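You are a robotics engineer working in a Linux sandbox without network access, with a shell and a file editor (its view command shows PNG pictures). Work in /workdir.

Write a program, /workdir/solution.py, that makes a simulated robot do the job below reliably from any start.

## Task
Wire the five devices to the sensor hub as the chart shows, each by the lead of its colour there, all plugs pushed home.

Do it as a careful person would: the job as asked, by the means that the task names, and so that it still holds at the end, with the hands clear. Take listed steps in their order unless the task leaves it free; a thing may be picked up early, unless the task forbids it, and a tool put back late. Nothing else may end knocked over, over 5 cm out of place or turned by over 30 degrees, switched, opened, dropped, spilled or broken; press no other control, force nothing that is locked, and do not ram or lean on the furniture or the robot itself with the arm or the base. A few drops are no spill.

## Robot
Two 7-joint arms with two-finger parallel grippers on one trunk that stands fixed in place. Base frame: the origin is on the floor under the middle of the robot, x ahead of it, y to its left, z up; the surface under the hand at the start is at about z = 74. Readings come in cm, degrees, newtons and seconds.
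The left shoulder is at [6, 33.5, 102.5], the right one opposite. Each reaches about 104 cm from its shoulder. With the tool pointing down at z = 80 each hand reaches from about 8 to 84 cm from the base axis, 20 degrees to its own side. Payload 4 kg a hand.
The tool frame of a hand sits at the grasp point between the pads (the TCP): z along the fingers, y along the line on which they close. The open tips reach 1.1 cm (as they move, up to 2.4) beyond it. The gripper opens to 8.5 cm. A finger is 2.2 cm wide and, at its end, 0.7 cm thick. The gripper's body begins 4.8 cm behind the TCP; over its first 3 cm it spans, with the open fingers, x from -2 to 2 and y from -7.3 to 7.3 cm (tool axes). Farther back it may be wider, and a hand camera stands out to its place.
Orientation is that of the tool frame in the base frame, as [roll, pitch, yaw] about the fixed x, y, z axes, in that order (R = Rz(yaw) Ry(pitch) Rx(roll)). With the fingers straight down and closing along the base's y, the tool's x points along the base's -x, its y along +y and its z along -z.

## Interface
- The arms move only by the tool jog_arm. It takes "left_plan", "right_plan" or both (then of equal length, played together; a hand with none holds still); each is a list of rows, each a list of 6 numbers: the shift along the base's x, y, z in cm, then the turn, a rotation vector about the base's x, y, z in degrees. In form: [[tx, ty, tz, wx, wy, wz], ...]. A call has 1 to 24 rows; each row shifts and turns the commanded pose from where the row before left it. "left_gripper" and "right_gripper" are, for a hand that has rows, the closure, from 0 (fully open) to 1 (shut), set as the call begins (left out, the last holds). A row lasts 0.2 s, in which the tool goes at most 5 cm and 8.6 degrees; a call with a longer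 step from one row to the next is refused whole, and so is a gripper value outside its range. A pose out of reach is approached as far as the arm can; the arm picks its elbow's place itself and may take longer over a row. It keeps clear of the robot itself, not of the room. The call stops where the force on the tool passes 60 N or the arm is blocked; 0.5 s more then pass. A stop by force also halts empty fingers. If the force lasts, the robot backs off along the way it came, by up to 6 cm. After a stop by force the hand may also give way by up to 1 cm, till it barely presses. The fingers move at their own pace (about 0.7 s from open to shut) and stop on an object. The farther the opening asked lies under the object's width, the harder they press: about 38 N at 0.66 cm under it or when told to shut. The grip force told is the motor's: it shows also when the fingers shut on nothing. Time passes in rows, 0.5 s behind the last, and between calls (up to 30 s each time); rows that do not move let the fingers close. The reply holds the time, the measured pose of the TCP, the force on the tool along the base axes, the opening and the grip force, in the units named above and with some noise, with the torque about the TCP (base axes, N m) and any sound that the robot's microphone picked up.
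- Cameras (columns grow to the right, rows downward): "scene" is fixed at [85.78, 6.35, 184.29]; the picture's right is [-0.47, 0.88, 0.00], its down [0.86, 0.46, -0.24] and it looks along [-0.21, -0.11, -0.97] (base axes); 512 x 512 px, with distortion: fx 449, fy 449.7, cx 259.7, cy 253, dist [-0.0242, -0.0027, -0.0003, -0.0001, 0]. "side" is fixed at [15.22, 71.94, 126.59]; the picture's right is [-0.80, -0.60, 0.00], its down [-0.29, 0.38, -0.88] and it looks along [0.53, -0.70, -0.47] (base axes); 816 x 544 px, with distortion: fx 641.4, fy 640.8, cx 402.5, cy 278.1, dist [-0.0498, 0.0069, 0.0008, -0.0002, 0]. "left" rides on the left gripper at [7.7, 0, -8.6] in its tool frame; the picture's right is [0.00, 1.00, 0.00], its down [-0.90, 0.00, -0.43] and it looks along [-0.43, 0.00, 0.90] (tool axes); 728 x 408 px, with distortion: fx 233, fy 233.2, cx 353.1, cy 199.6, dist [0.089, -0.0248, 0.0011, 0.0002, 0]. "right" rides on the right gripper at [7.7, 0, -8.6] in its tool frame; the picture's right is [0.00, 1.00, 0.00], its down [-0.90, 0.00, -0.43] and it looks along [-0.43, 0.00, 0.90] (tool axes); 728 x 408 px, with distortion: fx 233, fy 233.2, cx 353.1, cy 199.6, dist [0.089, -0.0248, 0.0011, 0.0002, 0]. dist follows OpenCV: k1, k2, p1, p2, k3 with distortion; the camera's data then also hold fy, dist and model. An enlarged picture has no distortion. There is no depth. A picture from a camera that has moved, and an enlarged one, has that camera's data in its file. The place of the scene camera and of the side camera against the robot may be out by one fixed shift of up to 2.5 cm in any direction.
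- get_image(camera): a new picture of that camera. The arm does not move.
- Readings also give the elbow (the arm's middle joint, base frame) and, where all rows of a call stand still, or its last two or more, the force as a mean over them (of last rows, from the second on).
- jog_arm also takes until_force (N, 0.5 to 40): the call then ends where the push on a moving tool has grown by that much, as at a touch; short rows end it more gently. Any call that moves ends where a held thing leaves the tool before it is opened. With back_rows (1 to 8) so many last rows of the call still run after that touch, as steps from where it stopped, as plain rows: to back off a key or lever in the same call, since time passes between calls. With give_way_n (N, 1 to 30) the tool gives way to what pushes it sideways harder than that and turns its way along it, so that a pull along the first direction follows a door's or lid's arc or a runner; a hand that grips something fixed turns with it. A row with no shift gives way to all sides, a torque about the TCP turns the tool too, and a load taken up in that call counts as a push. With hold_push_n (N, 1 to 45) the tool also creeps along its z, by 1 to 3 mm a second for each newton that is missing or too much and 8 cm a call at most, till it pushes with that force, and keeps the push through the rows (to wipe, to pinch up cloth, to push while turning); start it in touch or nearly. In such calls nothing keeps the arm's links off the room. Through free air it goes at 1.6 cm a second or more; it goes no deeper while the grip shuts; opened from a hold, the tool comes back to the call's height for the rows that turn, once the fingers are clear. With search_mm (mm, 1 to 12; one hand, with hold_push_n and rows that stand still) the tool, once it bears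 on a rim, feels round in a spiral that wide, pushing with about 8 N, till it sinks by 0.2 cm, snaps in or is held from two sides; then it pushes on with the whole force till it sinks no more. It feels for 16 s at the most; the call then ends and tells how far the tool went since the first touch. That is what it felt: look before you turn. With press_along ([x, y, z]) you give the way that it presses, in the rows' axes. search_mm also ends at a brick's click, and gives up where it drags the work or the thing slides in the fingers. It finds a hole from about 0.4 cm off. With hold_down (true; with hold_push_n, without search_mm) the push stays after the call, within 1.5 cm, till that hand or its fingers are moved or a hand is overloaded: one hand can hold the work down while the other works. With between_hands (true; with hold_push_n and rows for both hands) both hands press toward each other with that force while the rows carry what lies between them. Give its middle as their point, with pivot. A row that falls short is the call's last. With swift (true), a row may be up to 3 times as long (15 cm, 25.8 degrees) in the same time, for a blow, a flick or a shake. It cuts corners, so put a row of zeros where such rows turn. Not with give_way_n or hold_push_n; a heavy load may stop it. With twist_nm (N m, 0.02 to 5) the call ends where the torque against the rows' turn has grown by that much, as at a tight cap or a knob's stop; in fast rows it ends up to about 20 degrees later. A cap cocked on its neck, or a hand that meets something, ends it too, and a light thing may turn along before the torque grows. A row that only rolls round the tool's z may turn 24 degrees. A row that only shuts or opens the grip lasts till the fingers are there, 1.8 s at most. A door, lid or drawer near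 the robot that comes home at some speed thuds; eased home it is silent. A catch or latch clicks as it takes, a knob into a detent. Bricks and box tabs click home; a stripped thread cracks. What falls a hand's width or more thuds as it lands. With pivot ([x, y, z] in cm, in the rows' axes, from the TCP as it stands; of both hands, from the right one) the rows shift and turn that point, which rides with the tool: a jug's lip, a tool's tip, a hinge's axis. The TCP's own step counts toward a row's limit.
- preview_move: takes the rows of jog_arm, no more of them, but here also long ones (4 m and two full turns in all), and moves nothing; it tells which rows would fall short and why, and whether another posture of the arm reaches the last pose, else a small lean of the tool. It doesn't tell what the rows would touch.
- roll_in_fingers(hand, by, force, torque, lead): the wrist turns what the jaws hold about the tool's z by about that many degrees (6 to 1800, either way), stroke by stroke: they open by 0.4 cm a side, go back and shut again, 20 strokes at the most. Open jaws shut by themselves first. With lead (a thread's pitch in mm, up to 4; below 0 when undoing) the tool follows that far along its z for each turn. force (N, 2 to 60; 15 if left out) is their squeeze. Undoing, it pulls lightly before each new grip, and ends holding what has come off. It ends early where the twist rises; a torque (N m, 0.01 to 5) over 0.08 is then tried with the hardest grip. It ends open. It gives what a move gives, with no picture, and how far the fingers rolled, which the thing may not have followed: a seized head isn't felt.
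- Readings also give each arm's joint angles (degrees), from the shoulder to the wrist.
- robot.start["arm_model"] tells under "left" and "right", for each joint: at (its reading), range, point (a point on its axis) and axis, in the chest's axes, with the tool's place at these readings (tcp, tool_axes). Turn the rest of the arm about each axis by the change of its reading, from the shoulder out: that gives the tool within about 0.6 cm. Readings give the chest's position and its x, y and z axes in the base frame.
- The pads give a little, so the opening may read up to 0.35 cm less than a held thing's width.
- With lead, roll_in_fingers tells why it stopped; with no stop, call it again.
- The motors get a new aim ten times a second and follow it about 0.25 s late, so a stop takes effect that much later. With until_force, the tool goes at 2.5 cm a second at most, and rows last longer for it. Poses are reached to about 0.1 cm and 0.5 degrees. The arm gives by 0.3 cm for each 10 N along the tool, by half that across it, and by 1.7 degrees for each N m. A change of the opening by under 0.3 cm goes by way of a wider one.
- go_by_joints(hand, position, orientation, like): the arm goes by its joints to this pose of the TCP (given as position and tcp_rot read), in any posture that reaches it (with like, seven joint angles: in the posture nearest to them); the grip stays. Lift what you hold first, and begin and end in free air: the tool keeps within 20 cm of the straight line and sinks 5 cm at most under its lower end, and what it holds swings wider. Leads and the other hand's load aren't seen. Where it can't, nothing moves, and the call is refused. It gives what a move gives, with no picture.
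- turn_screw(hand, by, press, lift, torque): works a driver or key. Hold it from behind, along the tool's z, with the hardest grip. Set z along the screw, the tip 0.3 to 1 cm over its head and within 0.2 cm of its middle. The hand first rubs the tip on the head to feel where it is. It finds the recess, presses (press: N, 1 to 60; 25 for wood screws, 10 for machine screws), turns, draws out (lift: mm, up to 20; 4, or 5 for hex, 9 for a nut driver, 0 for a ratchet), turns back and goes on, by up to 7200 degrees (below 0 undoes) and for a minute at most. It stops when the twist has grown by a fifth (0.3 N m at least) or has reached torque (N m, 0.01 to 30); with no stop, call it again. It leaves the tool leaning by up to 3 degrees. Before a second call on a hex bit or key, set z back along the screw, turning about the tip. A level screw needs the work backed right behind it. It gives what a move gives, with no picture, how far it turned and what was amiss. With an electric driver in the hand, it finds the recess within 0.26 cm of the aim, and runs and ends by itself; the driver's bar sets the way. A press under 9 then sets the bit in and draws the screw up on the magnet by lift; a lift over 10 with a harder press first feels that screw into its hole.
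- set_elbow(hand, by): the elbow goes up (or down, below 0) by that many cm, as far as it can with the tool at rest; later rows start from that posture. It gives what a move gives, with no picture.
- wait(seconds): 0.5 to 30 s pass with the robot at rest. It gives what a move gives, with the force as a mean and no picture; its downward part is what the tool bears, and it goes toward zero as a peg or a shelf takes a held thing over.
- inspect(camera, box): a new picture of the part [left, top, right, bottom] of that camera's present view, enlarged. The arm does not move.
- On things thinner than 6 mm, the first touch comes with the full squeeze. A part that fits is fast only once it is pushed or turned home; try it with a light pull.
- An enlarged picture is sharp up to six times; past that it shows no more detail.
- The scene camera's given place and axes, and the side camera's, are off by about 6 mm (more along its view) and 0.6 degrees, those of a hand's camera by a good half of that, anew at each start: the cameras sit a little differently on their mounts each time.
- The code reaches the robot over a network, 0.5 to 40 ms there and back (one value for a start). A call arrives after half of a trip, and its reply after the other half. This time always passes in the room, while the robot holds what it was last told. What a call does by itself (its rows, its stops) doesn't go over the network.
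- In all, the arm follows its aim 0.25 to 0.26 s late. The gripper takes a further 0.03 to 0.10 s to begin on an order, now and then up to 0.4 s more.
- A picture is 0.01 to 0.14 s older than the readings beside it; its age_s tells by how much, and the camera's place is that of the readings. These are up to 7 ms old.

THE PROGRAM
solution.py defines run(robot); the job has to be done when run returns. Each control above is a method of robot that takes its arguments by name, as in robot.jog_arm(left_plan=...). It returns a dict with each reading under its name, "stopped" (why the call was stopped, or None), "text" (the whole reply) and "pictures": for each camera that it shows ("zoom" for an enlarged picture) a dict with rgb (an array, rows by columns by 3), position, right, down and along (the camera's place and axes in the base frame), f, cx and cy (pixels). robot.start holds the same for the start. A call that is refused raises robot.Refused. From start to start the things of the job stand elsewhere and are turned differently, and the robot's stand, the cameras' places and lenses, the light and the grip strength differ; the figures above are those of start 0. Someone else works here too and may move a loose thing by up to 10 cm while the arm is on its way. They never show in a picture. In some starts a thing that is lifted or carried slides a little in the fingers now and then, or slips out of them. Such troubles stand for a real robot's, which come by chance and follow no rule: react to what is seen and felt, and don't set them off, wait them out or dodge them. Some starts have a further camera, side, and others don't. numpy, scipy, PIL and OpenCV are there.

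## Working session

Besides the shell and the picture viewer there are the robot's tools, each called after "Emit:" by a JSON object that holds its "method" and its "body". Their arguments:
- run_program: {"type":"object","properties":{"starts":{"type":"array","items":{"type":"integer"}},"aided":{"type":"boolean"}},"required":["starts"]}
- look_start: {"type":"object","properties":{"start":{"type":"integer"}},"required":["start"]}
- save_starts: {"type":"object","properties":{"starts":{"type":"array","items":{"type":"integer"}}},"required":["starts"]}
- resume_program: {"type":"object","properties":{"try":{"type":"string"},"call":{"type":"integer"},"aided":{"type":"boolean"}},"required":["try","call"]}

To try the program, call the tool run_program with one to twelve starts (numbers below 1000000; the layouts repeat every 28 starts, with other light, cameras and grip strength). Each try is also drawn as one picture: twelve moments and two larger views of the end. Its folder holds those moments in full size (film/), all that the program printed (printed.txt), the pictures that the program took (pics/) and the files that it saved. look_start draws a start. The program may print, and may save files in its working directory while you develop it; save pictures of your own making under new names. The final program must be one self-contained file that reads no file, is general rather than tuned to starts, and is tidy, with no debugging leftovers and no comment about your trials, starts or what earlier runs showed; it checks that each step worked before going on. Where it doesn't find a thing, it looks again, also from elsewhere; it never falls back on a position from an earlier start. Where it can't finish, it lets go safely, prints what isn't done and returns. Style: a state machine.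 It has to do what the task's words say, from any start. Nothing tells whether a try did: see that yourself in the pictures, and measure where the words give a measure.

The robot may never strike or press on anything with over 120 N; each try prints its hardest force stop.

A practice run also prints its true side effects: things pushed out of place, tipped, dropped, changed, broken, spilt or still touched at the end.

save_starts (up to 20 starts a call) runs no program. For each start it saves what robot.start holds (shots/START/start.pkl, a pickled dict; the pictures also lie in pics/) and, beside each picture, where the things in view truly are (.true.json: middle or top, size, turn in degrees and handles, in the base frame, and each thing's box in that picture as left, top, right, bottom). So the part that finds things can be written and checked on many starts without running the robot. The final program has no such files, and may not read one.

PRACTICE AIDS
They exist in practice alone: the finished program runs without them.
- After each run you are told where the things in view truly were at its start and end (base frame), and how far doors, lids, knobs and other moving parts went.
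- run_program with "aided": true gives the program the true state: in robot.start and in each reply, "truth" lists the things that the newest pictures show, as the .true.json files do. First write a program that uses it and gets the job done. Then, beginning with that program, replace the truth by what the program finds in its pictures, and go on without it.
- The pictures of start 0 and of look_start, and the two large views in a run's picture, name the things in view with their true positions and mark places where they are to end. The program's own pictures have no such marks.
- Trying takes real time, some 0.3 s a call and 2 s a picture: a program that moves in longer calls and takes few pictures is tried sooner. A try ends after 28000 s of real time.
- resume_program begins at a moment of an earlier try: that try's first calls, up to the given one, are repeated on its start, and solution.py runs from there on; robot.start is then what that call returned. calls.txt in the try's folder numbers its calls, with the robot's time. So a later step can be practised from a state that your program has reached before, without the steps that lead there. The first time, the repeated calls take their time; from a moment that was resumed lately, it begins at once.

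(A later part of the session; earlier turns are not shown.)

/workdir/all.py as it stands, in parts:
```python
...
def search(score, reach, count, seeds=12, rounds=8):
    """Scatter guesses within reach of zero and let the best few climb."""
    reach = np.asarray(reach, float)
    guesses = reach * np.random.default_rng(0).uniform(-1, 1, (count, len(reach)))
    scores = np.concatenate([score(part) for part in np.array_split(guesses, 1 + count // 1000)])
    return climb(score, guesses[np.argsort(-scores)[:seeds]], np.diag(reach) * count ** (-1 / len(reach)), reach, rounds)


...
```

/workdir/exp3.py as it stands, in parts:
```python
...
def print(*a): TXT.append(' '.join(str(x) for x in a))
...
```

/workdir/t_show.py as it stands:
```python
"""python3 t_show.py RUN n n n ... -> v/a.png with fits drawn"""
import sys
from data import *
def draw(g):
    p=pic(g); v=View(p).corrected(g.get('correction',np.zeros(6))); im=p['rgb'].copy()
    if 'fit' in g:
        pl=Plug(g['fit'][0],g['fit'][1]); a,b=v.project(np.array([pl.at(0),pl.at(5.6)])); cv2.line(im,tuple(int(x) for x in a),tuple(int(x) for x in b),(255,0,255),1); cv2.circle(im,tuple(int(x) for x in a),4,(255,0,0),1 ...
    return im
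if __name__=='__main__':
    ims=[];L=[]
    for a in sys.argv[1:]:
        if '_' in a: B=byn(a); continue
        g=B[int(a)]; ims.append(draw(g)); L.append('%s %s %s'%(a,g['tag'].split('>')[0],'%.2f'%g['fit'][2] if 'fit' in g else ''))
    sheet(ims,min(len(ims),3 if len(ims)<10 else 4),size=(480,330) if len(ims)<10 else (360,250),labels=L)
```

View /workdir/runs/024_start15/film.png

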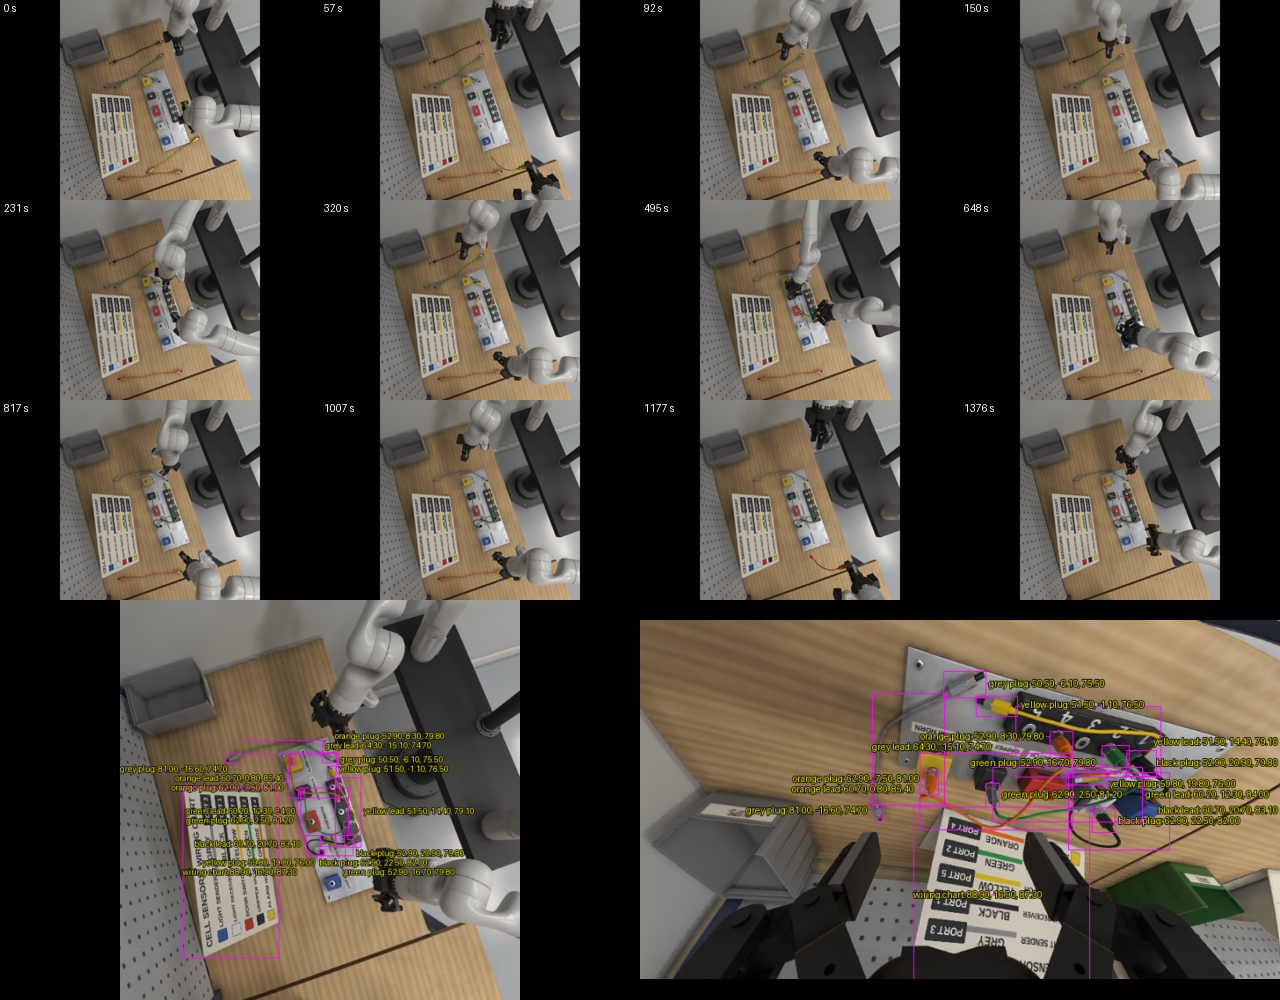

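```bash
cd /workdir && for d in runs/017_start0 runs/019_start39 runs/019_start46; do echo "== $d"; grep -B4 -A3 -m1 'left the' $d/log.txt | cut -c1-210; done; grep -h -i 'slip\|slid' runs/01[79]_*/printed.txt runs/01[79]_*/calls.txt | head; ls runs/019_start39; head -c 600 runs/019_start39/calls.txt
```

```text
== runs/017_start0
    room 0
42 jog 51.5 pick:896 L [41.46, 29.04, 78.11] op 3.16 q [-16, 38, -31, 122, 39, 30, -48] ey 41 F [1, 0, 0] 
43 jog 53.2 pick:897 L [41.21, 28.97, 76.59] op 3.16 q [-15, 39, -29, 123, 41, 27, -49] ey 40 F [0, 0, 0] 
44 jog 54.4 pick:899>close:1146 L [41.23, 28.96, 76.61] op 1.71 q [-14, 39, -29, 123, 41, 27, -49] ey 40 F [0, 0, 0] 
45 jog 56.4 pick:901 L [45.7, 29.16, 96.13] op 0.00 q [-30, 24, -49, 102, 20, 63, -28] ey 42 F [0, 0, 0] stopped in row 8 (left hand): the held thing left the tool; the comman
!!! pick: a move was stopped: stopped in row 8 (left hand): the held thing left the tool; the commanded pose is now the measured one
46 wai 57.4 recover:1042 
47 jog 58.6 recover:1045>release:1154 L [45.68, 29.25, 96.02] op 2.81 q [-30, 24, -49, 102, 20, 63, -28] ey 42 F [0, 1, 0] 
== runs/019_start39
    room 0
202 jog 324.9 pick:919 R [41.27, -39.01, 78.06] op 3.18 q [-27, 36, -23, 122, 30, 28, -19] ey -44 F [-1, 0, 0] 
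203 jog 326.5 pick:920 R [41.27, -39.06, 76.38] op 3.18 q [-26, 38, -22, 123, 33, 25, -21] ey -45 F [1, 1, 0] 
204 jog 327.6 pick:922>close:1175 R [41.27, -39.03, 76.4] op 1.75 q [-26, 38, -22, 123, 33, 25, -22] ey -45 F [0, 0, 0] 
205 jog 329.8 pick:924 R [46.18, -39.12, 97.83] op 0.00 q [-37, 22, -38, 98, 14, 65, -4] ey -42 F [0, 1, 1] stopped in row 8 (right hand): the held thing left the tool; the comma heard: thud
!!! pick: a move was stopped: stopped in row 8 (right hand): the held thing left the tool; the commanded pose is now the measured one
206 wai 330.9 recover:1070 
207 jog 331.8 recover:1073>release:1183 R [46.2, -39.12, 97.88] op 2.81 q [-37, 22, -38, 98, 14, 65, -4] ey -42 F [0, 0, 1] 
== runs/019_start46
    room 0
31 jog 41.8 pick:919 L [55.14, 35.58, 78.12] op 3.23 q [-19, 47, -26, 96, 27, 44, -21] ey 43 F [0, 0, 0] 
32 jog 43.4 pick:920 L [55.36, 35.57, 76.54] op 3.23 q [-18, 48, -24, 96, 27, 42, -22] ey 43 F [1, 0, -1] 
33 jog 44.3 pick:922>close:1175 L [55.36, 35.55, 76.5] op 1.73 q [-18, 48, -24, 96, 27, 42, -22] ey 43 F [-1, 0, 0] 
34 jog 46.4 pick:924 L [60.19, 35.6, 98.25] op 0.00 q [-19, 38, -32, 70, 20, 77, -13] ey 42 F [0, -1, 0] stopped in row 8 (left hand): the held thing left the tool; the comman heard: thud
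!!! pick: a move was stopped: stopped in row 8 (left hand): the held thing left the tool; the commanded pose is now the measured one
35 wai 47.5 recover:1070 
36 jog 48.6 recover:1073>release:1183 L [60.2, 35.61, 98.25] op 2.82 q [-19, 38, -32, 70, 20, 77, -13] ey 42 F [0, 0, -1] 
calls.txt
film
film.png
log.pkl
log.txt
pics
printed.txt
solution.py
1 0.1 s get_image
2 3.8 s jog_arm
3 3.9 s get_image
4 3.9 s inspect
5 4.0 s get_image
6 4.1 s inspect
7 5.3 s set_elbow
8 6.8 s jog_arm
9 6.9 s get_image
10 7.0 s inspect
11 7.0 s get_image
12 7.1 s inspect
13 9.0 s jog_arm
14 9.0 s get_image
15 9.1 s inspect
16 9.1 s get_image
17 9.2 s inspect
18 15.7 s jog_arm
19 15.8 s inspect
20 18.1 s inspect
21 22.6 s jog_arm
22 22.7 s get_image
23 23.8 s get_image
24 24.9 s inspect
25 27.7 s jog_arm
26 29.0 s jog_arm
27 38.4 s go_by_joints
28 39.9 s jog_arm
29 40.0 s inspect
30 42.1 s jog_arm
31 42.1 s inspect
32 44.9 s jog_arm
33 46.9 s jog_arm
34 47.8
```

```bash
cd /workdir && for d in runs/017_* runs/018_* runs/019_*; do echo "$d $(grep 'pick:[0-9]*>close' $d/log.txt | sed 's/.* op \([0-9.]*\) .*/\1/' | tr '\n' ' ') | $(grep -A1 'pick:[0-9]*>close' $d/log.txt | grep -v close | grep jog | sed 's/.* op \([0-9.]*\) .*/\1/' | tr '\n' ' ')"; done
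```

```text
runs/017_start0 1.71 1.67 1.76 1.73 1.71 1.73  | 0.00 1.67 1.70 1.73 1.71 1.73 
runs/017_start1 1.73 1.71 1.71 1.75 1.68  | 1.73 1.71 1.71 1.75 1.68 
runs/017_start15 1.74 1.70 1.74 1.72 1.72  | 1.74 1.70 1.74 1.72 1.72 
runs/017_start2 1.72 1.74 1.72 1.72 1.71  | 1.72 1.74 1.72 1.72 1.71 
runs/017_start27 1.74 1.51 1.73 1.73 1.73  | 1.74 1.51 1.73 1.73 1.73 
runs/017_start3 1.74 1.73 1.74 1.72 1.73  | 1.74 1.73 1.74 1.72 1.73 
runs/017_start4 1.72 1.73 1.78 1.77 1.71  | 1.72 1.73 1.78 1.77 1.71 
runs/017_start5 1.72 1.72 1.72 1.73 1.72  | 1.72 1.72 1.72 1.73 1.72 
runs/017_start6 1.70 1.72 1.73 1.72 1.70  | 1.70 1.72 1.73 1.72 1.70 
runs/017_start7 1.73 1.72 1.72 1.68 1.74  | 1.73 1.72 1.72 1.68 1.74 
runs/017_start8 1.72 1.73 1.72 1.70 1.73  | 1.72 1.73 1.72 1.70 1.73 
runs/017_start9 1.70 1.70 1.75 1.72 1.73  | 1.70 1.70 1.75 1.72 1.73 
runs/018_start10 1.72 1.75 1.73 1.70 1.71  | 1.72 1.75 1.73 1.70 1.71 
runs/019_start39 1.70 1.74 1.75 1.70 1.74 1.71  | 1.70 1.74 0.00 1.70 1.74 1.71 
runs/019_start41 1.73 1.69 1.73 1.70 1.75  | 1.73 1.69 1.73 1.70 1.72 
runs/019_start42 1.75 1.73 1.72 1.74 1.72  | 1.75 1.73 1.72 1.74 1.72 
runs/019_start44 1.73 1.69 1.70 1.73 1.74  | 1.73 1.69 1.70 1.73 1.74 
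runs/019_start45 1.70 1.79 1.73 1.71 1.74  | 1.70 1.79 1.73 1.71 1.74 
runs/019_start46 1.73 1.71 1.73 1.70 1.73 1.71  | 0.00 1.71 1.73 1.70 1.73 1.71 
runs/019_start47 1.75 1.71 1.71 1.69 1.73  | 1.75 1.71 1.71 1.69 1.73 
runs/019_start48 1.70 1.69 1.71 1.71 1.72  | 1.70 1.69 1.71 1.71 1.72 
runs/019_start49 1.71 1.72 1.72 1.71 1.76  | 1.71 1.72 1.72 1.71 1.76 
runs/019_start50 1.71 1.74 1.72 1.73 1.74  | 1.71 1.74 1.72 1.73 1.74 
runs/019_start51 1.72 1.71 1.74 1.70 1.76  | 1.72 1.71 1.74 1.70 1.76 
runs/019_start52 1.72 1.72 1.69 1.72 1.73  | 1.72 1.72 1.69 1.72 1.73 
```

```bash
cd /workdir && f(){ awk -v a="$2" -v b="$3" '{n=$1+0} n>=a&&n<=b{p=1} n>b{p=0} p' runs/024_start$1/log.txt | cut -c1-${4:-200} | sed 's/>sight:[0-9]*//; s/ cpu.*//'; }; echo s0; f 0 375 400 | grep -v 'calm' | cut -c1-170; echo s1; f 1 409 417; echo s27; f 27 248 256;  f 27 278 292; f 27 550 566
```

```text
s0
375 jog 569.3 catch:965 L [45.69, 2.93, 98.98] op 6.02 q [-27, 65, -106, 132, 111, 62, 70] ey 52 F [0, -1, 0] 
376 go_ 572.2 catch:966 L [51.02, 9.09, 103.02] op 6.02 q [-19, 48, -99, 104, 76, 79, 105] ey 44 F [-1, 1, 0] 
  377 fit catch:968 l black score 0.17 col black at [53.38 -4.25 96.76] nose [ 0.05 -0.22 -0.98] moved [0.78 2.29 1.56] err [ 0.28 -5.25  2.66]
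378 jog 574.5 catch:971 L [51.02, 9.11, 103.02] op 6.02 q [-19, 48, -99, 104, 76, 79, 105] ey 45 F [0, 0, 1] 
  379 fit catch:972 l black score 0.45 col black at [53.65  0.02 94.16] nose [ 0.53 -0.17 -0.83] moved [4.65 2.96 0.16] err [ 0.55 -0.98  0.06]
380 jog 579.7 catch:976>approach:1243 L [47.02, 3.27, 91.65] op 6.02 q [7, 80, -78, 145, 149, 117, 64] ey 29 F [0, 1, 0] 
!!! catch: the hanging plug did not come to rest
397 wai 613.7 recover:1072 
398 jog 614.5 recover:1082 L [47.02, 3.27, 91.65] op 6.02 q [7, 80, -78, 145, 149, 117, 64] ey 29 F [0, 0, 0] 
!!! recover: the left hand fell short of its goal
399 wai 615.5 recover:1072 
400 jog 616.3 recover:1082 L [46.92, 3.23, 91.76] op 6.02 q [7, 80, -78, 145, 148, 118, 64] ey 29 F [-1, 0, 0] 
!!! recover: the left hand fell short of its goal
s1
409 wai 714.6 recover:1072 
410 jog 715.6 lay_down:1037 R [48.13, -6.07, 122.71] op 1.53 q [-20, 33, -94, 65, 36, 88, 124] ey -42 F [1, 1, -1] 
411 jog 719.6 lay_down:1038 R [50.04, -41.23, 111.96] op 1.53 q [-54, 39, -90, 75, 44, 98, 134] ey -54 F [-1, 0, 0] 
412 jog 722.1 lay_down:1039 R [57.8, -41.64, 102.09] op 1.53 q [-44, 50, -81, 74, 52, 90, 132] ey -56 F [0, 1, -1] 
413 set 723.5 lay_down:1040 R [57.79, -41.63, 102.14] op 1.53 q [-42, 43, -69, 74, 42, 84, 138] ey -53 F [0, 0, 0] 
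414 jog 726.4 lay_down:1040 R [42.81, -41.36, 81.03] op 1.48 q [-52, 44, -58, 122, 60, 44, 115] ey -56 F [-1, 0, 1] 
415 jog 728.2 lay_down:1041 R [42.92, -41.48, 79.02] op 1.48 q [-50, 46, -55, 122, 64, 42, 112] ey -56 F [0, 1, 1] stopped in row 6 (right hand): the force on the tool changed by as much as was asked;
416 jog 729.1 lay_down:1042>release:1188 R [42.92, -41.48, 79.01] op 3.18 q [-50, 46, -55, 122, 64, 42, 112] ey -56 F [0, 0, 0] 
!!! lay_down: the lead was put down
417 wai 730.1 recover:1072 
s27
248 wai 420.9 recover:1072 
249 jog 421.8 lay_down:1037 L [48.09, 11.09, 122.34] op 1.72 q [-32, 30, -95, 69, 30, 86, 131] ey 45 F [0, -1, 0] 
250 jog 425.8 lay_down:1038 L [50.06, 46.46, 111.85] op 1.72 q [-59, 38, -86, 73, 42, 97, 143] ey 55 F [0, 1, -1] 
251 jog 428.2 lay_down:1039 L [52.89, 46.49, 102.17] op 1.72 q [-56, 45, -81, 82, 48, 86, 138] ey 57 F [-1, 0, 0] 
252 jog 431.2 lay_down:1040 L [37.65, 46.5, 81.03] op 1.72 q [-70, 51, -72, 128, 70, 53, 114] ey 64 F [0, 1, -1] 
253 jog 433.1 lay_down:1041 L [37.79, 46.45, 78.7] op 1.72 q [-68, 53, -68, 128, 75, 51, 110] ey 64 F [0, 0, 1] stopped in row 7 (left hand): the force on the tool changed by as much as was asked; the
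254 jog 434.2 lay_down:1042>release:1188 L [37.75, 46.54, 78.7] op 3.13 q [-68, 53, -68, 128, 75, 51, 110] ey 64 F [0, 0, 0] 
!!! lay_down: the lead was put down
255 wai 435.3 recover:1072 
256 jog 436.6 recover:1082 L [37.29, 46.35, 83.68] op 3.13 q [-73, 48, -76, 127, 64, 54, 118] ey 63 F [-1, 0, 0] 
278 go_ 476.5 hand_over:934 R [50.12, -17.11, 98.61] op 1.54 q [-5, 30, -39, 85, 19, 72, -36] ey -35 F [1, 0, 0] 
279 jog 479.5 hand_over:934 R [49.94, -17.5, 119.11] op 1.54 q [-20, 24, -46, 60, -1, 95, -23] ey -39 F [0, 0, 0] 
  280 fit hand_over:935>measure:1151 r green score 0.64 col green at [ 51.76 -17.08 117.87] nose [-1.   -0.   -0.01] moved [ 0.12 -0.14  0.47] err [ 0.26 -0.08  0.07]
    held tip [-0.98  0.    1.33] nose [-1.    0.    0.01]
281 jog 481.7 hand_over:938 L [44.83, 42.62, 102.28] op 3.99 q [-63, 39, -85, 93, 39, 85, 130] ey 56 F [0, 0, 0] 
282 go_ 485.1 hand_over:939 L [47.11, 24.92, 127.46] op 3.99 q [-54, 17, -75, 61, 1, 94, 165] ey 43 F [0, 0, 0] 
283 go_ 487.7 hand_over:940 R [49.98, -17.53, 119.1] op 1.54 q [-4, 20, -17, 60, -14, 97, -14] ey -35 F [0, 0, 0] 
284 jog 491.3 hand_over:940 R [47.32, 8.59, 119.27] op 1.54 q [-12, 22, -41, 96, -66, 49, 82] ey -37 F [0, 0, 0] 
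  285 fit hand_over:941>measure:1151 r green score 0.73 col green at [ 48.07  10.4  120.17] nose [-0.37 -0.32 -0.87] moved [-0.01  0.05 -0.25] err [ 0.07 -0.   -0.03]
    held tip [-1.19  0.    1.39] nose [-1.    0.   -0.02]
286 jog 496.1 lay_down:1035 R [49.88, -17.53, 118.96] op 1.54 q [-3, 19, -14, 61, -15, 96, -13] ey -35 F [-1, 0, 0] 
287 jog 499.0 lay_down:1039 R [52.77, -21.5, 102.01] op 1.54 q [7, 26, -10, 79, 5, 76, -18] ey -31 F [0, 0, 1] 
288 jog 502.0 lay_down:1040 R [37.47, -21.53, 81.0] op 1.54 q [13, 28, -8, 126, 8, 27, -28] ey -29 F [0, 0, 0] 
289 jog 504.6 lay_down:1041 R [37.67, -21.57, 76.7] op 1.49 q [15, 34, -6, 127, 9, 19, -29] ey -27 F [0, 0, -1] 
290 jog 505.7 lay_down:1042>release:1188 R [37.68, -21.57, 76.71] op 3.18 q [15, 34, -6, 127, 9, 19, -29] ey -27 F [0, -1, 0] 
!!! lay_down: the lead was put down
291 wai 506.8 recover:1072 
292 jog 507.9 recover:1082 R [37.79, -21.6, 81.73] op 3.18 q [13, 27, -8, 125, 7, 29, -27] ey -30 F [0, 1, 1] 
550 wai 966.0 recover:1072 
551 jog 967.2 recover:1075>release:1188 L [52.9, 35.74, 88.31] op 2.81 q [-62, 43, -68, 127, 94, 21, 126] ey 58 F [0, 0, 1] 
552 jog 968.6 recover:1082 L [50.3, 36.68, 92.39] op 2.81 q [-73, 40, -79, 128, 74, 24, 144] ey 59 F [0, 1, 0] 
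553 jog 969.7 recover:1083 L [50.36, 36.74, 99.16] op 2.81 q [-80, 42, -96, 121, 58, 38, 157] ey 60 F [0, 0, -1] 
554 jog 971.9 catch:962>rest:1191 L [44.77, 42.41, 102.12] op 2.81 q [-62, 33, -77, 93, 33, 80, 135] ey 53 F [0, 0, 1] 
555 jog 974.5 catch:963 R [42.78, 16.2, 111.97] op 1.48 q [28, 41, -77, 73, 74, 86, 103] ey -21 F [0, 0, -1] 
556 jog 977.7 catch:964 R [48.12, 8.07, 122.63] op 1.48 q [12, 41, -89, 49, 55, 95, 113] ey -29 F [0, -1, 0] 
557 jog 979.3 catch:965 L [44.79, 42.41, 102.11] op 6.00 q [-62, 33, -77, 93, 33, 80, 135] ey 53 F [0, 1, 0] 
558 go_ 982.1 catch:966 L [50.97, 19.5, 102.96] op 6.00 q [-46, 26, -87, 111, 52, 47, 131] ey 47 F [0, 0, 0] 
  559 fit catch:968 l grey score 0.31 col black at [52.26  2.81 95.72] nose [ 0.01  0.26 -0.97] moved [-0.34 -1.1   0.52] err [ 2.66 -9.09 -1.48]
560 jog 984.1 catch:971 L [50.97, 19.5, 102.98] op 6.00 q [-46, 27, -87, 111, 52, 47, 131] ey 47 F [0, -1, 0] 
  561 fit catch:972 l grey score 0.61 col grey at [49.56 12.08 97.4 ] nose [-0.33  0.3  -0.9 ] moved [0.56 4.57 3.4 ] err [-0.14  0.08  0.2 ]
562 jog 987.1 catch:976>approach:1243 L [43.62, 14.01, 102.6] op 6.00 q [-19, 30, -79, 98, 43, 76, 137] ey 41 F [0, 1, 0] 
  563 fit catch:977>calm:1137 l grey score 0.65 col grey at [49.52 12.02 97.39] nose [-0.36  0.33 -0.87] moved [-0.04 -0.06 -0.01] err [-0.18  0.02  0.19]
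  564 fit catch:977>calm:1137 l grey score 0.56 col grey at [49.29 12.08 97.65] nose [-0.19  0.26 -0.95] moved [-0.25  0.03  0.26] err [-0.41  0.08  0.45]
565 jog 990.5 catch:978>approach:1243 L [46.53, 12.84, 100.99] op 5.00 q [-14, 33, -75, 97, 47, 74, 136] ey 39 F [-1, 0, 0] 
!!! catch: the left hand fell short of its goal
566 wai 991.5 recover:1072 
```

```bash
cd /workdir && f(){ awk -v a="$2" -v b="$3" '{n=$1+0} n>=a&&n<=b{p=1} n>b{p=0} p' runs/024_start$1/log.txt | cut -c1-${4:-200} | sed 's/>sight:[0-9]*//; s/ cpu.*//; s/ q \[.*\] ey [-0-9]*//'; }; echo s15; f 15 520 530; f 15 568 574;  echo s27; f 27 312 323; echo s15 seek;  f 15 45 76 | grep -v jog | grep -v '^[0-9]* set' | head -24;  python3 t_show.py 024_start15 527 571 024_start27 320 ; cat src/f_plug.py
```

```text
s15
520 jog 724.6 pick:907>rest:1191 L [54.75, 42.49, 102.23] op 8.52 F [0, 0, 0] 
521 jog 725.9 pick:908 R [54.75, -17.52, 102.2] op 3.22 F [-1, 0, -1] 
522 go_ 739.0 pick:909 R [49.7, -4.4, 101.0] op 3.22 F [0, 0, 0] 
523 jog 740.5 pick:910 R [49.58, -4.3, 86.45] op 3.22 F [-1, 0, 1] 
  524 fit pick:911>lying:1128 r grey score 0.73 col grey at [50.81 -5.95 75.69] nose [-0.6   0.8  -0.04] moved [ 0.19 -0.21  0.2 ] err [ 0.11 -0.05  0.19]
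525 jog 742.9 pick:913 R [49.91, -4.7, 80.22] op 3.22 F [0, 0, 0] 
  526 fit pick:914>lying:1128 r grey score 0.69 col grey at [50.88 -5.97 75.79] nose [-0.61  0.79 -0.05] moved [ 0.1  -0.07  0.3 ] err [ 0.18 -0.07  0.29]
    room 0
527 jog 745.0 pick:921 R [49.7, -4.56, 78.81] op 3.22 F [0, 1, 0] 
528 jog 746.4 pick:922 R [49.71, -4.59, 78.34] op 3.22 F [0, 0, 0] stopped in row 4 (right hand): the force on the tool changed by as much as was asked; the 
529 jog 747.3 pick:923 R [49.81, -4.64, 78.43] op 3.22 F [0, -1, 0] 
530 jog 748.8 pick:924>close:1180 R [49.84, -4.58, 78.67] op 0.00 F [1, 1, 0] stopped in row 1 (right hand): the held thing left the tool; the commanded pose is
!!! pick: the right hand missed the plug
  568 fit pick:911>lying:1128 r grey score 0.72 col grey at [50.71 -6.06 75.76] nose [-0.62  0.78 -0.05] moved [ 0.32 -0.11  0.27] err [ 0.11 -0.06  0.26]
569 jog 821.1 pick:913 R [49.69, -4.65, 80.13] op 3.17 F [0, 1, 0] 
  570 fit pick:914>lying:1128 r grey score 0.68 col grey at [50.74 -6.02 75.68] nose [-0.63  0.78 -0.03] moved [ 0.07 -0.03  0.2 ] err [ 0.14 -0.02  0.18]
    room 0
571 jog 823.2 pick:921 R [49.69, -4.65, 78.89] op 3.17 F [0, 0, 0] 
572 jog 824.7 pick:922 R [49.72, -4.67, 78.31] op 3.17 F [-1, 0, 1] stopped in row 5 (right hand): the force on the tool changed by as much as was asked; the 
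573 jog 825.6 pick:923 R [49.68, -4.77, 78.4] op 3.17 F [0, 0, 0] 
574 jog 827.0 pick:924>close:1180 R [49.78, -4.67, 78.8] op 0.02 F [0, 0, 0] stopped in row 1 (right hand): the held thing left the tool; the commanded pose is 
!!! pick: the right hand missed the plug
s27
312 jog 552.9 pick:910 R [52.8, -14.92, 85.52] op 3.15 F [0, -1, 0] 
  313 fit pick:911>lying:1128 r green score 0.66 col green at [ 53.99 -16.5   74.79] nose [-0.62  0.78  0.  ] moved [ 0.21 -0.14  0.06] err [ 0.09 -0.1  -0.01]
314 jog 555.3 pick:913 R [53.02, -15.23, 79.49] op 3.15 F [0, -1, 0] 
  315 fit pick:914>lying:1128 r green score 0.66 col green at [ 54.03 -16.52  74.83] nose [-0.62  0.79 -0.03] moved [ 0.05 -0.04  0.11] err [ 0.13 -0.12  0.03]
    room 1.8
316 jog 558.4 pick:918>nudge:1209 R [53.77, -16.44, 77.28] op 3.15 F [0, 0, 0] 
317 jog 560.5 pick:918>nudge:1210 R [51.34, -18.32, 77.2] op 3.15 F [0, 0, 0] 
318 jog 561.5 pick:918>nudge:1211 R [51.39, -18.31, 79.16] op 3.15 F [0, 0, 1] 
319 jog 562.5 pick:913 R [51.17, -16.64, 79.54] op 3.15 F [0, -1, 0] 
  320 fit pick:914>lying:1128 r green score 0.60 col green at [ 52.91 -16.86  75.46] nose [-0.59  0.8  -0.09] moved [0.73 1.05 0.73] err [ 0.31 -0.56  0.76]
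    room 0
321 jog 564.9 pick:921 R [51.81, -15.33, 78.65] op 3.15 F [0, 0, 1] 
322 jog 566.4 pick:922 R [51.7, -15.53, 77.16] op 3.15 F [0, 0, 0] 
323 jog 567.6 pick:924>close:1180 R [51.72, -15.36, 77.77] op 0.83 F [-3, -1, 12] 
!!! pick: the right hand missed the plug
s15 seek
    candidates [('r', [56.0, -4.0]), ('r', [60.0, 5.0]), ('r', [51.0, 2.0]), ('r', [64.0, -9.0]), ('r', [60.0, -7.0]), ('r', [62.0, -9.0]), ('l', [62.0, 53.0]), ('r', [64.0, -6.0])]
  48 fit seek:895 r yellow score 0.78 col yellow at [55.93 -4.1  75.71] nose [ 0.61 -0.76 -0.21] moved [-0.05 -0.02  0.27] err [-0.07  0.2  -0.19]
    room None
  49 fit seek:895 r yellow score 0.69 col yellow at [59.39  5.29 75.84] nose [-0.53 -0.78 -0.34] moved [-0.31 -0.02  0.41] err [ 0.09  0.29 -0.46]
    room None
  50 fit seek:895 r yellow score 0.33 col black at [50.71  2.99 77.81] nose [-0.32  0.94 -0.12] moved [-0.64  1.05 -0.13] err [-8.59 -2.01  1.51]
  51 fit seek:895 r yellow score 0.41 col yellow at [62.27 -8.63 80.99] nose [-0.59  0.73  0.34] moved [-1.23  0.46  1.31] err [ 6.27 -4.33  5.09]
  52 fit seek:895 r yellow score 0.36 col yellow at [60.   -5.9  80.66] nose [0.02 0.97 0.24] moved [-0.06  1.13  0.97] err [ 4.   -1.6   4.76]
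    candidates [('r', [56.0, -4.0]), ('l', [56.0, 12.0]), ('r', [60.0, 5.0]), ('l', [52.0, 11.0]), ('r', [51.0, 6.0]), ('r', [52.0, 11.0]), ('l', [60.0, 10.0]), ('l', [60.0, 10.0])]
  56 fit seek:895 r yellow score 0.75 col yellow at [56.01 -4.27 75.46] nose [ 0.61 -0.76 -0.21] moved [0.07 0.23 0.03] err [ 0.01  0.03 -0.44]
    room None
  57 fit seek:895 l yellow score 0.30 col yellow at [56.97 10.49 74.13] nose [-0.94 -0.03  0.34] moved [ 1.2  -1.23 -1.31] err [-2.33  5.49 -2.17]
  58 fit seek:895 r yellow score 0.73 col yellow at [59.45  5.06 75.68] nose [-0.55 -0.76 -0.34] moved [-0.23  0.15  0.25] err [ 0.15  0.06 -0.62]
    room None
  59 fit seek:895 l yellow score 0.31 col black at [51.83 12.14 79.85] nose [0.56 0.78 0.27] moved [0.11 1.62 1.41] err [-7.47  7.14  3.55]
  60 fit seek:895 r yellow score 0.35 col black at [49.7   5.33 79.24] nose [ 0.08 -0.94 -0.34] moved [-0.9  -0.93  0.8 ] err [-9.6   0.33  2.94]
    candidates [('r', [64.0, -6.0]), ('l', [62.0, 53.0]), ('r', [61.0, -6.0]), ('r', [64.0, -9.0]), ('r', [60.0, -8.0]), ('r', [62.0, -9.0])]
  64 fit seek:895 r yellow score 0.40 col yellow at [63.63 -6.53 78.37] nose [-0.55 -0.8   0.23] moved [ 0.08 -0.58 -1.32] err [ 7.63 -2.23  2.47]
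  65 fit seek:895 l yellow score 0.53 col orange at [61.91 53.12 74.55] nose [-0.96  0.25 -0.09] moved [-0.11 -0.21 -0.14] err [ 2.61 48.12 -1.75]
  66 fit seek:895 r yellow score 0.33 col yellow at [61.01 -6.19 80.42] nose [-0.99 -0.16  0.  ] moved [0.03 0.09 0.73] err [ 5.01 -1.89  4.52]
  67 fit seek:895 r yellow score 0.38 col yellow at [63.33 -8.17 79.04] nose [-0.6   0.73  0.34] moved [-0.21  0.85 -0.65] err [ 7.33 -3.87  3.14]
  68 fit seek:895 r yellow score 0.34 col yellow at [59.93 -9.36 80.17] nose [-0.96 -0.04 -0.27] moved [-0.19 -1.19  0.48] err [ 3.93 -5.06  4.27]
    candidates [('r', [56.0, -4.0]), ('l', [60.0, 9.0]), ('r', [60.0, 5.0]), ('l', [54.0, 11.0]), ('r', [59.0, 16.0]), ('r', [51.0, 2.0]), ('r', [51.0, 6.0]), ('r', [60.0, 11.0])]
  72 fit seek:895 r yellow score 0.78 col yellow at [55.99 -4.18 75.58] nose [ 0.61 -0.76 -0.21] moved [-0.24  0.13  0.14] err [-0.01  0.12 -0.32]


# ---------------------------------------------------------------- plugs

class Plug:
    """Where a plug is: its middle, the way it points, and how well a picture bears that out."""

    def __init__(self, middle, nose, score=0.0):
        self.middle, self.nose, self.score = np.array(middle, float), unit(nose), score

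    def at(self, back):
        """The point of its axis that lies so far behind its tip."""
        return self.middle + (PLUG_END / 2 - back) * self.nose

    def carried(self, position, axes):
        """This plug, given in a tool's frame, in the base frame."""
        return Plug(position + axes @ self.middle, axes @ self.nose, self.score)

    def relative(self, position, axes):
        """This plug in a tool's frame."""
        return Plug((self.middle - position) @ axes, self.nose @ axes, self.score)


def colour_match(rgb, colour, paper):
    """From 0 to 1, how well each pixel fits a colour printed on the chart's paper."""
    seen, wanted = (rgb + np.float32(1)) / np.float32(paper), np.float32(colour / paper)
    light = seen.sum(-1)
    hue, wanted_hue = seen / light[..., None], wanted / wanted.sum()
    tolerance = np.hypot(0.035 + 0.15 * np.linalg.norm(wanted_hue - 1 / 3), 0.012 / light)
    shade = np.log(light / wanted.sum()) + 0.3
    shade /= np.where(shade > 0, 0.55, 0.8)
    return np.float32(np.exp(-0.5 * (((hue - wanted_hue) ** 2).sum(-1) / tolerance ** 2 + shade ** 2)))


def edge_field(rgb, blur):
    """For each pixel, the direction of a nearby edge as a doubled angle, at most 1 long."""
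    smooth = cv2.GaussianBlur(tone(rgb), (0, 0), blur)
    x, y = (cv2.Sobel(smooth, -1, dx, 1 - dx, scale=0.3 * blur) for dx in (1, 0))
    field = np.dstack([(y * y - x * x).sum(2), -2 * (x * y).sum(2)]) / ((x * x + y * y).sum(2, keepdims=True) + 0.015)
    return cv2.GaussianBlur(field, (0, 0), blur)


def plug_shape(middles, noses, rolls, eye):
    """For many plugs: the lines that they show to the eye, the lines' weights, and points on their parts.

    A spot on a plug is (distance behind the tip, radius, angle), with 90 degrees facing the eye.
    """
    toward = square_to(eye - middles, noses)
    side, slant = np.cross(noses, toward), (noses * unit(middles - eye)).sum(-1)
    front, zero = np.sign(slant), 0 * rolls
    first, last = (rolls + 27) % 60 - 27, (rolls - 147) % 60 + 147
    corners = [first, first + 60, np.minimum(first + 120, last), last]
    outline = [(PIN_END, CORNER_RADIUS), (COLLAR_END, CORNER_RADIUS),
               ((COLLAR_END + BODY_END) / 2, (CORNER_RADIUS + REAR_RADIUS) / 2), (BODY_END, REAR_RADIUS)]
    hidden = 0.7 * np.clip(slant / np.sqrt(1.01 - slant ** 2), 0, 1.2)
    lines = [(0.6, (0.04, PIN_RADIUS, front * a), (0.04, PIN_RADIUS, front * (a + 53))) for a in (10, 63, 117)]
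    for a, b in zip(corners, corners[1:]):
        share = np.cos(np.radians(a)) - np.cos(np.radians(b))
        lines += [(weight * share, (*rim, sign * a), (*rim, sign * b))
                  for weight, rim, sign in ((1, outline[0], front), (1.3, outline[1], 1), (1, outline[3], 1))]
    for a in (0, 180):
        lines += [(1, (0.15, PIN_RADIUS, a), (PIN_END - hidden, PIN_RADIUS, a)), (0.8, (5, 0.41, a), (5.58, 0.33, a))]
    lines += [(0.9, (*start, a), (*end, a)) for a in (first, last) for start, end in zip(outline, outline[1:])]
    lines += [(0.6 * np.sin(np.radians(a)) ** 4, (*outline[0], a), (*outline[1], a)) for a in corners[1:3]]
    parts = ([(back, PIN_RADIUS, a) for back in (0.3, 0.6) for a in (55, 125)]
             + [(back, 0.78, a) for back in (1.5, 2.1) for a in (70, 110)]
             + [(back, 0.75, a) for back in (2.7, 3.45, 4.2) for a in (45, 90, 135)] + [(5.2, 0.35, 90)])

    def place(spots):
        back, radius, angle = (np.stack([v + zero for v in values], 1)[..., None] for values in zip(*spots))
        angle = np.radians(angle)
        return (middles[:, None] + (PLUG_END / 2 - back) * noses[:, None]
                + radius * (np.cos(angle) * side[:, None] + np.sin(angle) * toward[:, None]))

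    weights, starts, ends = zip(*lines)
    weights = np.stack([weight + zero for weight in weights], 1)
    return place(starts), place(ends), weights / weights.sum(1, keepdims=True), place(parts)


def fit_plug(view, colour, paper, guess, reach, side):
    """The plug that fits a picture best, near a guess.

    reach bounds the shifts along the guess's nose, along side and along the line of sight, and the
    swings of the nose towards side and square to that.
    """
    side = square_to(side, guess.nose)
    shifts = np.array([guess.nose, side, unit(guess.middle - view.position)])
    swings = np.array([guess.nose, side, np.cross(guess.nose, side)])
    scale = view.fx / view.depth(guess.middle)
    light = cv2.GaussianBlur(view.rgb, (0, 0), max(0.06 * scale, 0.5))
    dark = 1 / (1 + ((light / np.float32(paper)).mean(2) / 0.33) ** 3)
    paints = np.dstack([colour_match(light, colour, paper), dark])

    def poses(x):
        swing, rise = np.radians(x[:, 3]), np.radians(x[:, 4])
        noses = np.stack([np.cos(swing) * np.cos(rise), np.sin(swing) * np.cos(rise), np.sin(rise)], 1)
        return guess.middle + x[:, :3] @ shifts, noses @ swings

    def scorer(blur, painted):
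        edges = edge_field(view.rgb, max(blur * scale, 0.7))

        def score(x):
            starts, ends, weights, parts = plug_shape(*poses(x), x[:, 5], view.position)
            starts, ends = view.project(starts), view.project(ends)
            dx, dy = np.moveaxis(ends - starts, -1, 0)
            wanted = np.stack([dx * dx - dy * dy, 2 * dx * dy], -1) / (dx * dx + dy * dy + 0.01)[..., None]
            seen = sum(pick(edges, starts + t * (ends - starts)) for t in (0.15, 0.38, 0.62, 0.85)) / 4
            paint = view.sample(parts, paints)
            pin, collar, body = paint[:, :4, 1].mean(1), paint[:, 4:8].max(2).mean(1), paint[:, 8:, 0].mean(1)
            return ((1 - painted) * ((seen * wanted).sum(2) * weights).sum(1)
                    + painted * (0.7 * body + 0.3 * pin - 0.2 * collar))

        return score

    strides, limits = np.diag([*np.minimum(reach, [0.06, 0.06, 0.4, 3, 3]), 12]), [*reach, 90]
    x = search(scorer(0.12, 0.4), [*reach, 30], int(np.clip(40 * np.prod(reach[:3]), 6000, 30000)))[0]
    x = climb(scorer(0.05, 0.15), x[:8], strides, limits, 12)[0]
    x = climb(scorer(0.025, 0), x[:3], strides / 2, limits, 16)[0][:1]
    middles, noses = poses(x)
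    return Plug(middles[0], noses[0], scorer(0.03, 0.4)(x)[0])


def likeliest_colour(view, plug, colours, paper):
    """Which of the colours a plug's body has; its black pin tells the light, and faces that glare are left out."""
    parts = plug_shape(plug.middle[None], plug.nose[None], np.zeros(1), view.position)[3]
    spots = view.sample(parts, cv2.GaussianBlur(view.rgb, (0, 0), 1))[0] + 0.1
    pin, faces = np.sort(spots[:4].sum(1))[:2].mean(), spots[8:]
    dull = faces[np.argsort(faces.sum(1))[1:5]].mean(0) * 0.7 * colours.sum(1).min() / pin
    return np.argmax([colour_match(dull[None], colour, paper)[0] for colour in colours])


def glimpses(view, colour, paper, points):
    """Rough plugs on a level patch of points: a stretch of the colour that stands out and has a dark pin ahead."""
    step, axes = np.linalg.norm(points[0, 1] - points[0, 0]), unit(points[[0, 1], [1, 0]] - points[0, 0])
    seen = view.sample(points)
    paint = cv2.GaussianBlur(colour_match(seen, colour, paper), (0, 0), 0.3 / step)
    tones = cv2.GaussianBlur(tone(seen), (0, 0), 0.15 / step)

    def score(nose):
        def at(image, back, aside):
            shift = axes @ ((PLUG_END / 2 - back) * nose + aside * np.cross(UP, nose)) / step
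            return cv2.warpAffine(image, np.c_[np.eye(2), -shift], image.shape[1::-1], borderMode=cv2.BORDER_REPLICATE)

        left, body, right = (sum(at(tones, back, aside) for back in (2.9, 3.5, 4.1)) / 3 for aside in (-1.35, 0, 1.35))
        outline = np.minimum(np.linalg.norm(body - left, axis=2), np.linalg.norm(body - right, axis=2))
        pin, *around = (at(tones[..., 2], *spot) for spot in ((0.55, 0), (0.5, -0.95), (0.5, 0.95), (-0.6, 0)))
        dark = np.maximum(np.min(around, 0) - pin, 0)
        painted = np.min([at(paint, 3.5, 0), (at(paint, 2.9, 0) + at(paint, 4.1, 0)) / 2,
                          (at(paint, 3.5, -0.5) + at(paint, 3.5, 0.5)) / 1.6], 0)
        return painted * outline / (outline + 0.2) * (dark + 0.03) / (dark + 0.6)

    noses = np.array([heading(azimuth) for azimuth in range(0, 360, 15)])
    scores = np.array([score(nose) for nose in noses])
    best = scores.max(0) * view.shows(points)
    peaks = (best == cv2.dilate(best, np.ones((int(3 / step),) * 2))) & (best > 0.04)
    return [Plug(*found) for found in zip(points[peaks], noses[scores.argmax(0)[peaks]], best[peaks])]Traceback (most recent call last):
  File "/workdir/t_show.py", line 13, in <module>
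    g=B[int(a)]; ims.append(draw(g)); L.append('%s %s %s'%(a,g['tag'].split('>')[0],'%.2f'%g['fit'][2] if 'fit' in g else ''))
      ~^^^^^^^^
KeyError: 527
```

```bash
cd /workdir && python3 t_show.py 024_start15 524 526 024_start27 315 320 024_start0 330 354
```

```text
(no output)
```

View /workdir/v/a.png

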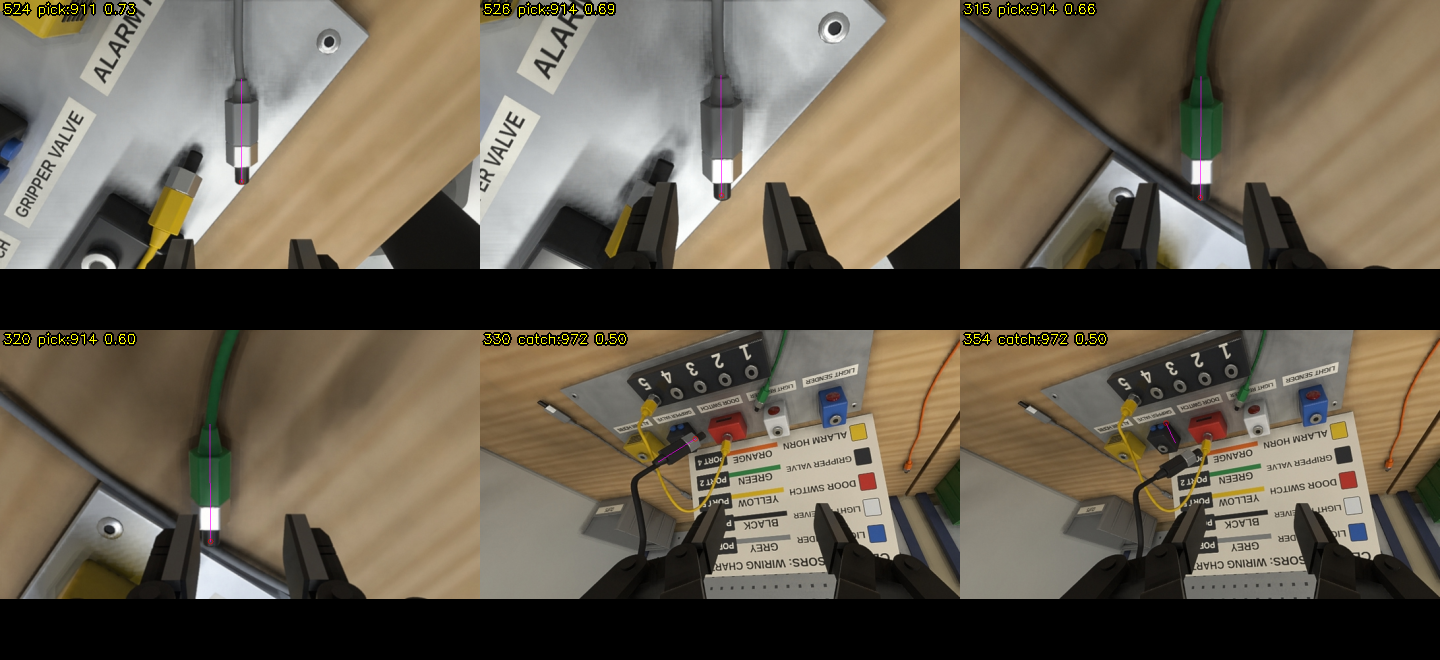

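```bash
cd /workdir && cat > t_z.py <<'E'
import re,glob,numpy as np
R=[]
for d in sorted(glob.glob('runs/01[789]_*')+glob.glob('runs/024_*')):
    for l in open(d+'/log.txt'):
        m=re.search(r'(\d+) fit (pick:\d+)>lying:\d+ (\w) (\w+) score ([\d.]+).* at \[(.*?)\] nose \[(.*?)\].*err \[(.*?)\]',l)
        if m and float(m[5])>=.5:
            at,no,er=[np.array([float(x) for x in m[i].split()]) for i in(6,7,8)]; R.append((d[5:],m[1],m[2],m[4],float(m[5]),at[2]-er[2],er[2],no[2]))
z=np.array([r[5] for r in R]); e=np.array([r[6] for r in R]); print(len(R),np.percentile(e,[0,1,5,50,95,99,100]).round(2)); print(np.unique(z.round(1),return_counts=True))
for r in R:
    if abs(r[6])>.4 or (r[5]>74.95 and abs(r[5]-75.5)>.05): print(r[:5],np.round(r[5:],2))
E
python3 t_z.py
```

```text
347 [-0.19 -0.14 -0.08  0.08  0.36  0.48  0.76]
(array([74.7, 74.8, 74.9, 75. , 75.5]), array([309,  16,   6,   6,  10]))
('017_start2', '229', 'pick:886', 'grey', 0.68) [ 7.47e+01  5.00e-01 -6.00e-02]
('017_start6', '231', 'pick:886', 'grey', 0.65) [ 7.47e+01  4.10e-01 -5.00e-02]
('017_start7', '218', 'pick:886', 'grey', 0.67) [ 7.47e+01  4.60e-01 -7.00e-02]
('018_start10', '241', 'pick:909', 'grey', 0.65) [ 7.47e+01  4.10e-01 -5.00e-02]
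('019_start45', '237', 'pick:909', 'grey', 0.63) [ 7.47e+01  4.10e-01 -6.00e-02]
('019_start47', '232', 'pick:909', 'grey', 0.69) [ 7.47e+01  4.70e-01 -5.00e-02]
('019_start47', '234', 'pick:912', 'grey', 0.62) [ 7.47e+01  4.10e-01 -6.00e-02]
('019_start50', '229', 'pick:909', 'grey', 0.61) [ 7.47e+01  4.80e-01 -6.00e-02]
('019_start51', '233', 'pick:909', 'grey', 0.58) [ 7.47e+01  4.80e-01 -6.00e-02]
('024_start1', '147', 'pick:911', 'green', 0.78) [75.    0.    0.11]
('024_start1', '149', 'pick:914', 'green', 0.76) [ 7.5e+01 -1.0e-02  1.2e-01]
('024_start1', '429', 'pick:911', 'grey', 0.67) [ 7.47e+01  4.20e-01 -6.00e-02]
('024_start15', '855', 'pick:911', 'orange', 0.69) [75.   -0.09 -0.08]
('024_start15', '857', 'pick:914', 'orange', 0.71) [75.   -0.09 -0.08]
('024_start22', '652', 'pick:911', 'orange', 0.62) [ 7.5e+01  2.0e-02 -1.2e-01]
('024_start22', '654', 'pick:914', 'orange', 0.71) [ 7.5e+01 -5.0e-02 -1.1e-01]
('024_start27', '320', 'pick:914', 'green', 0.6) [74.7   0.76 -0.09]
```

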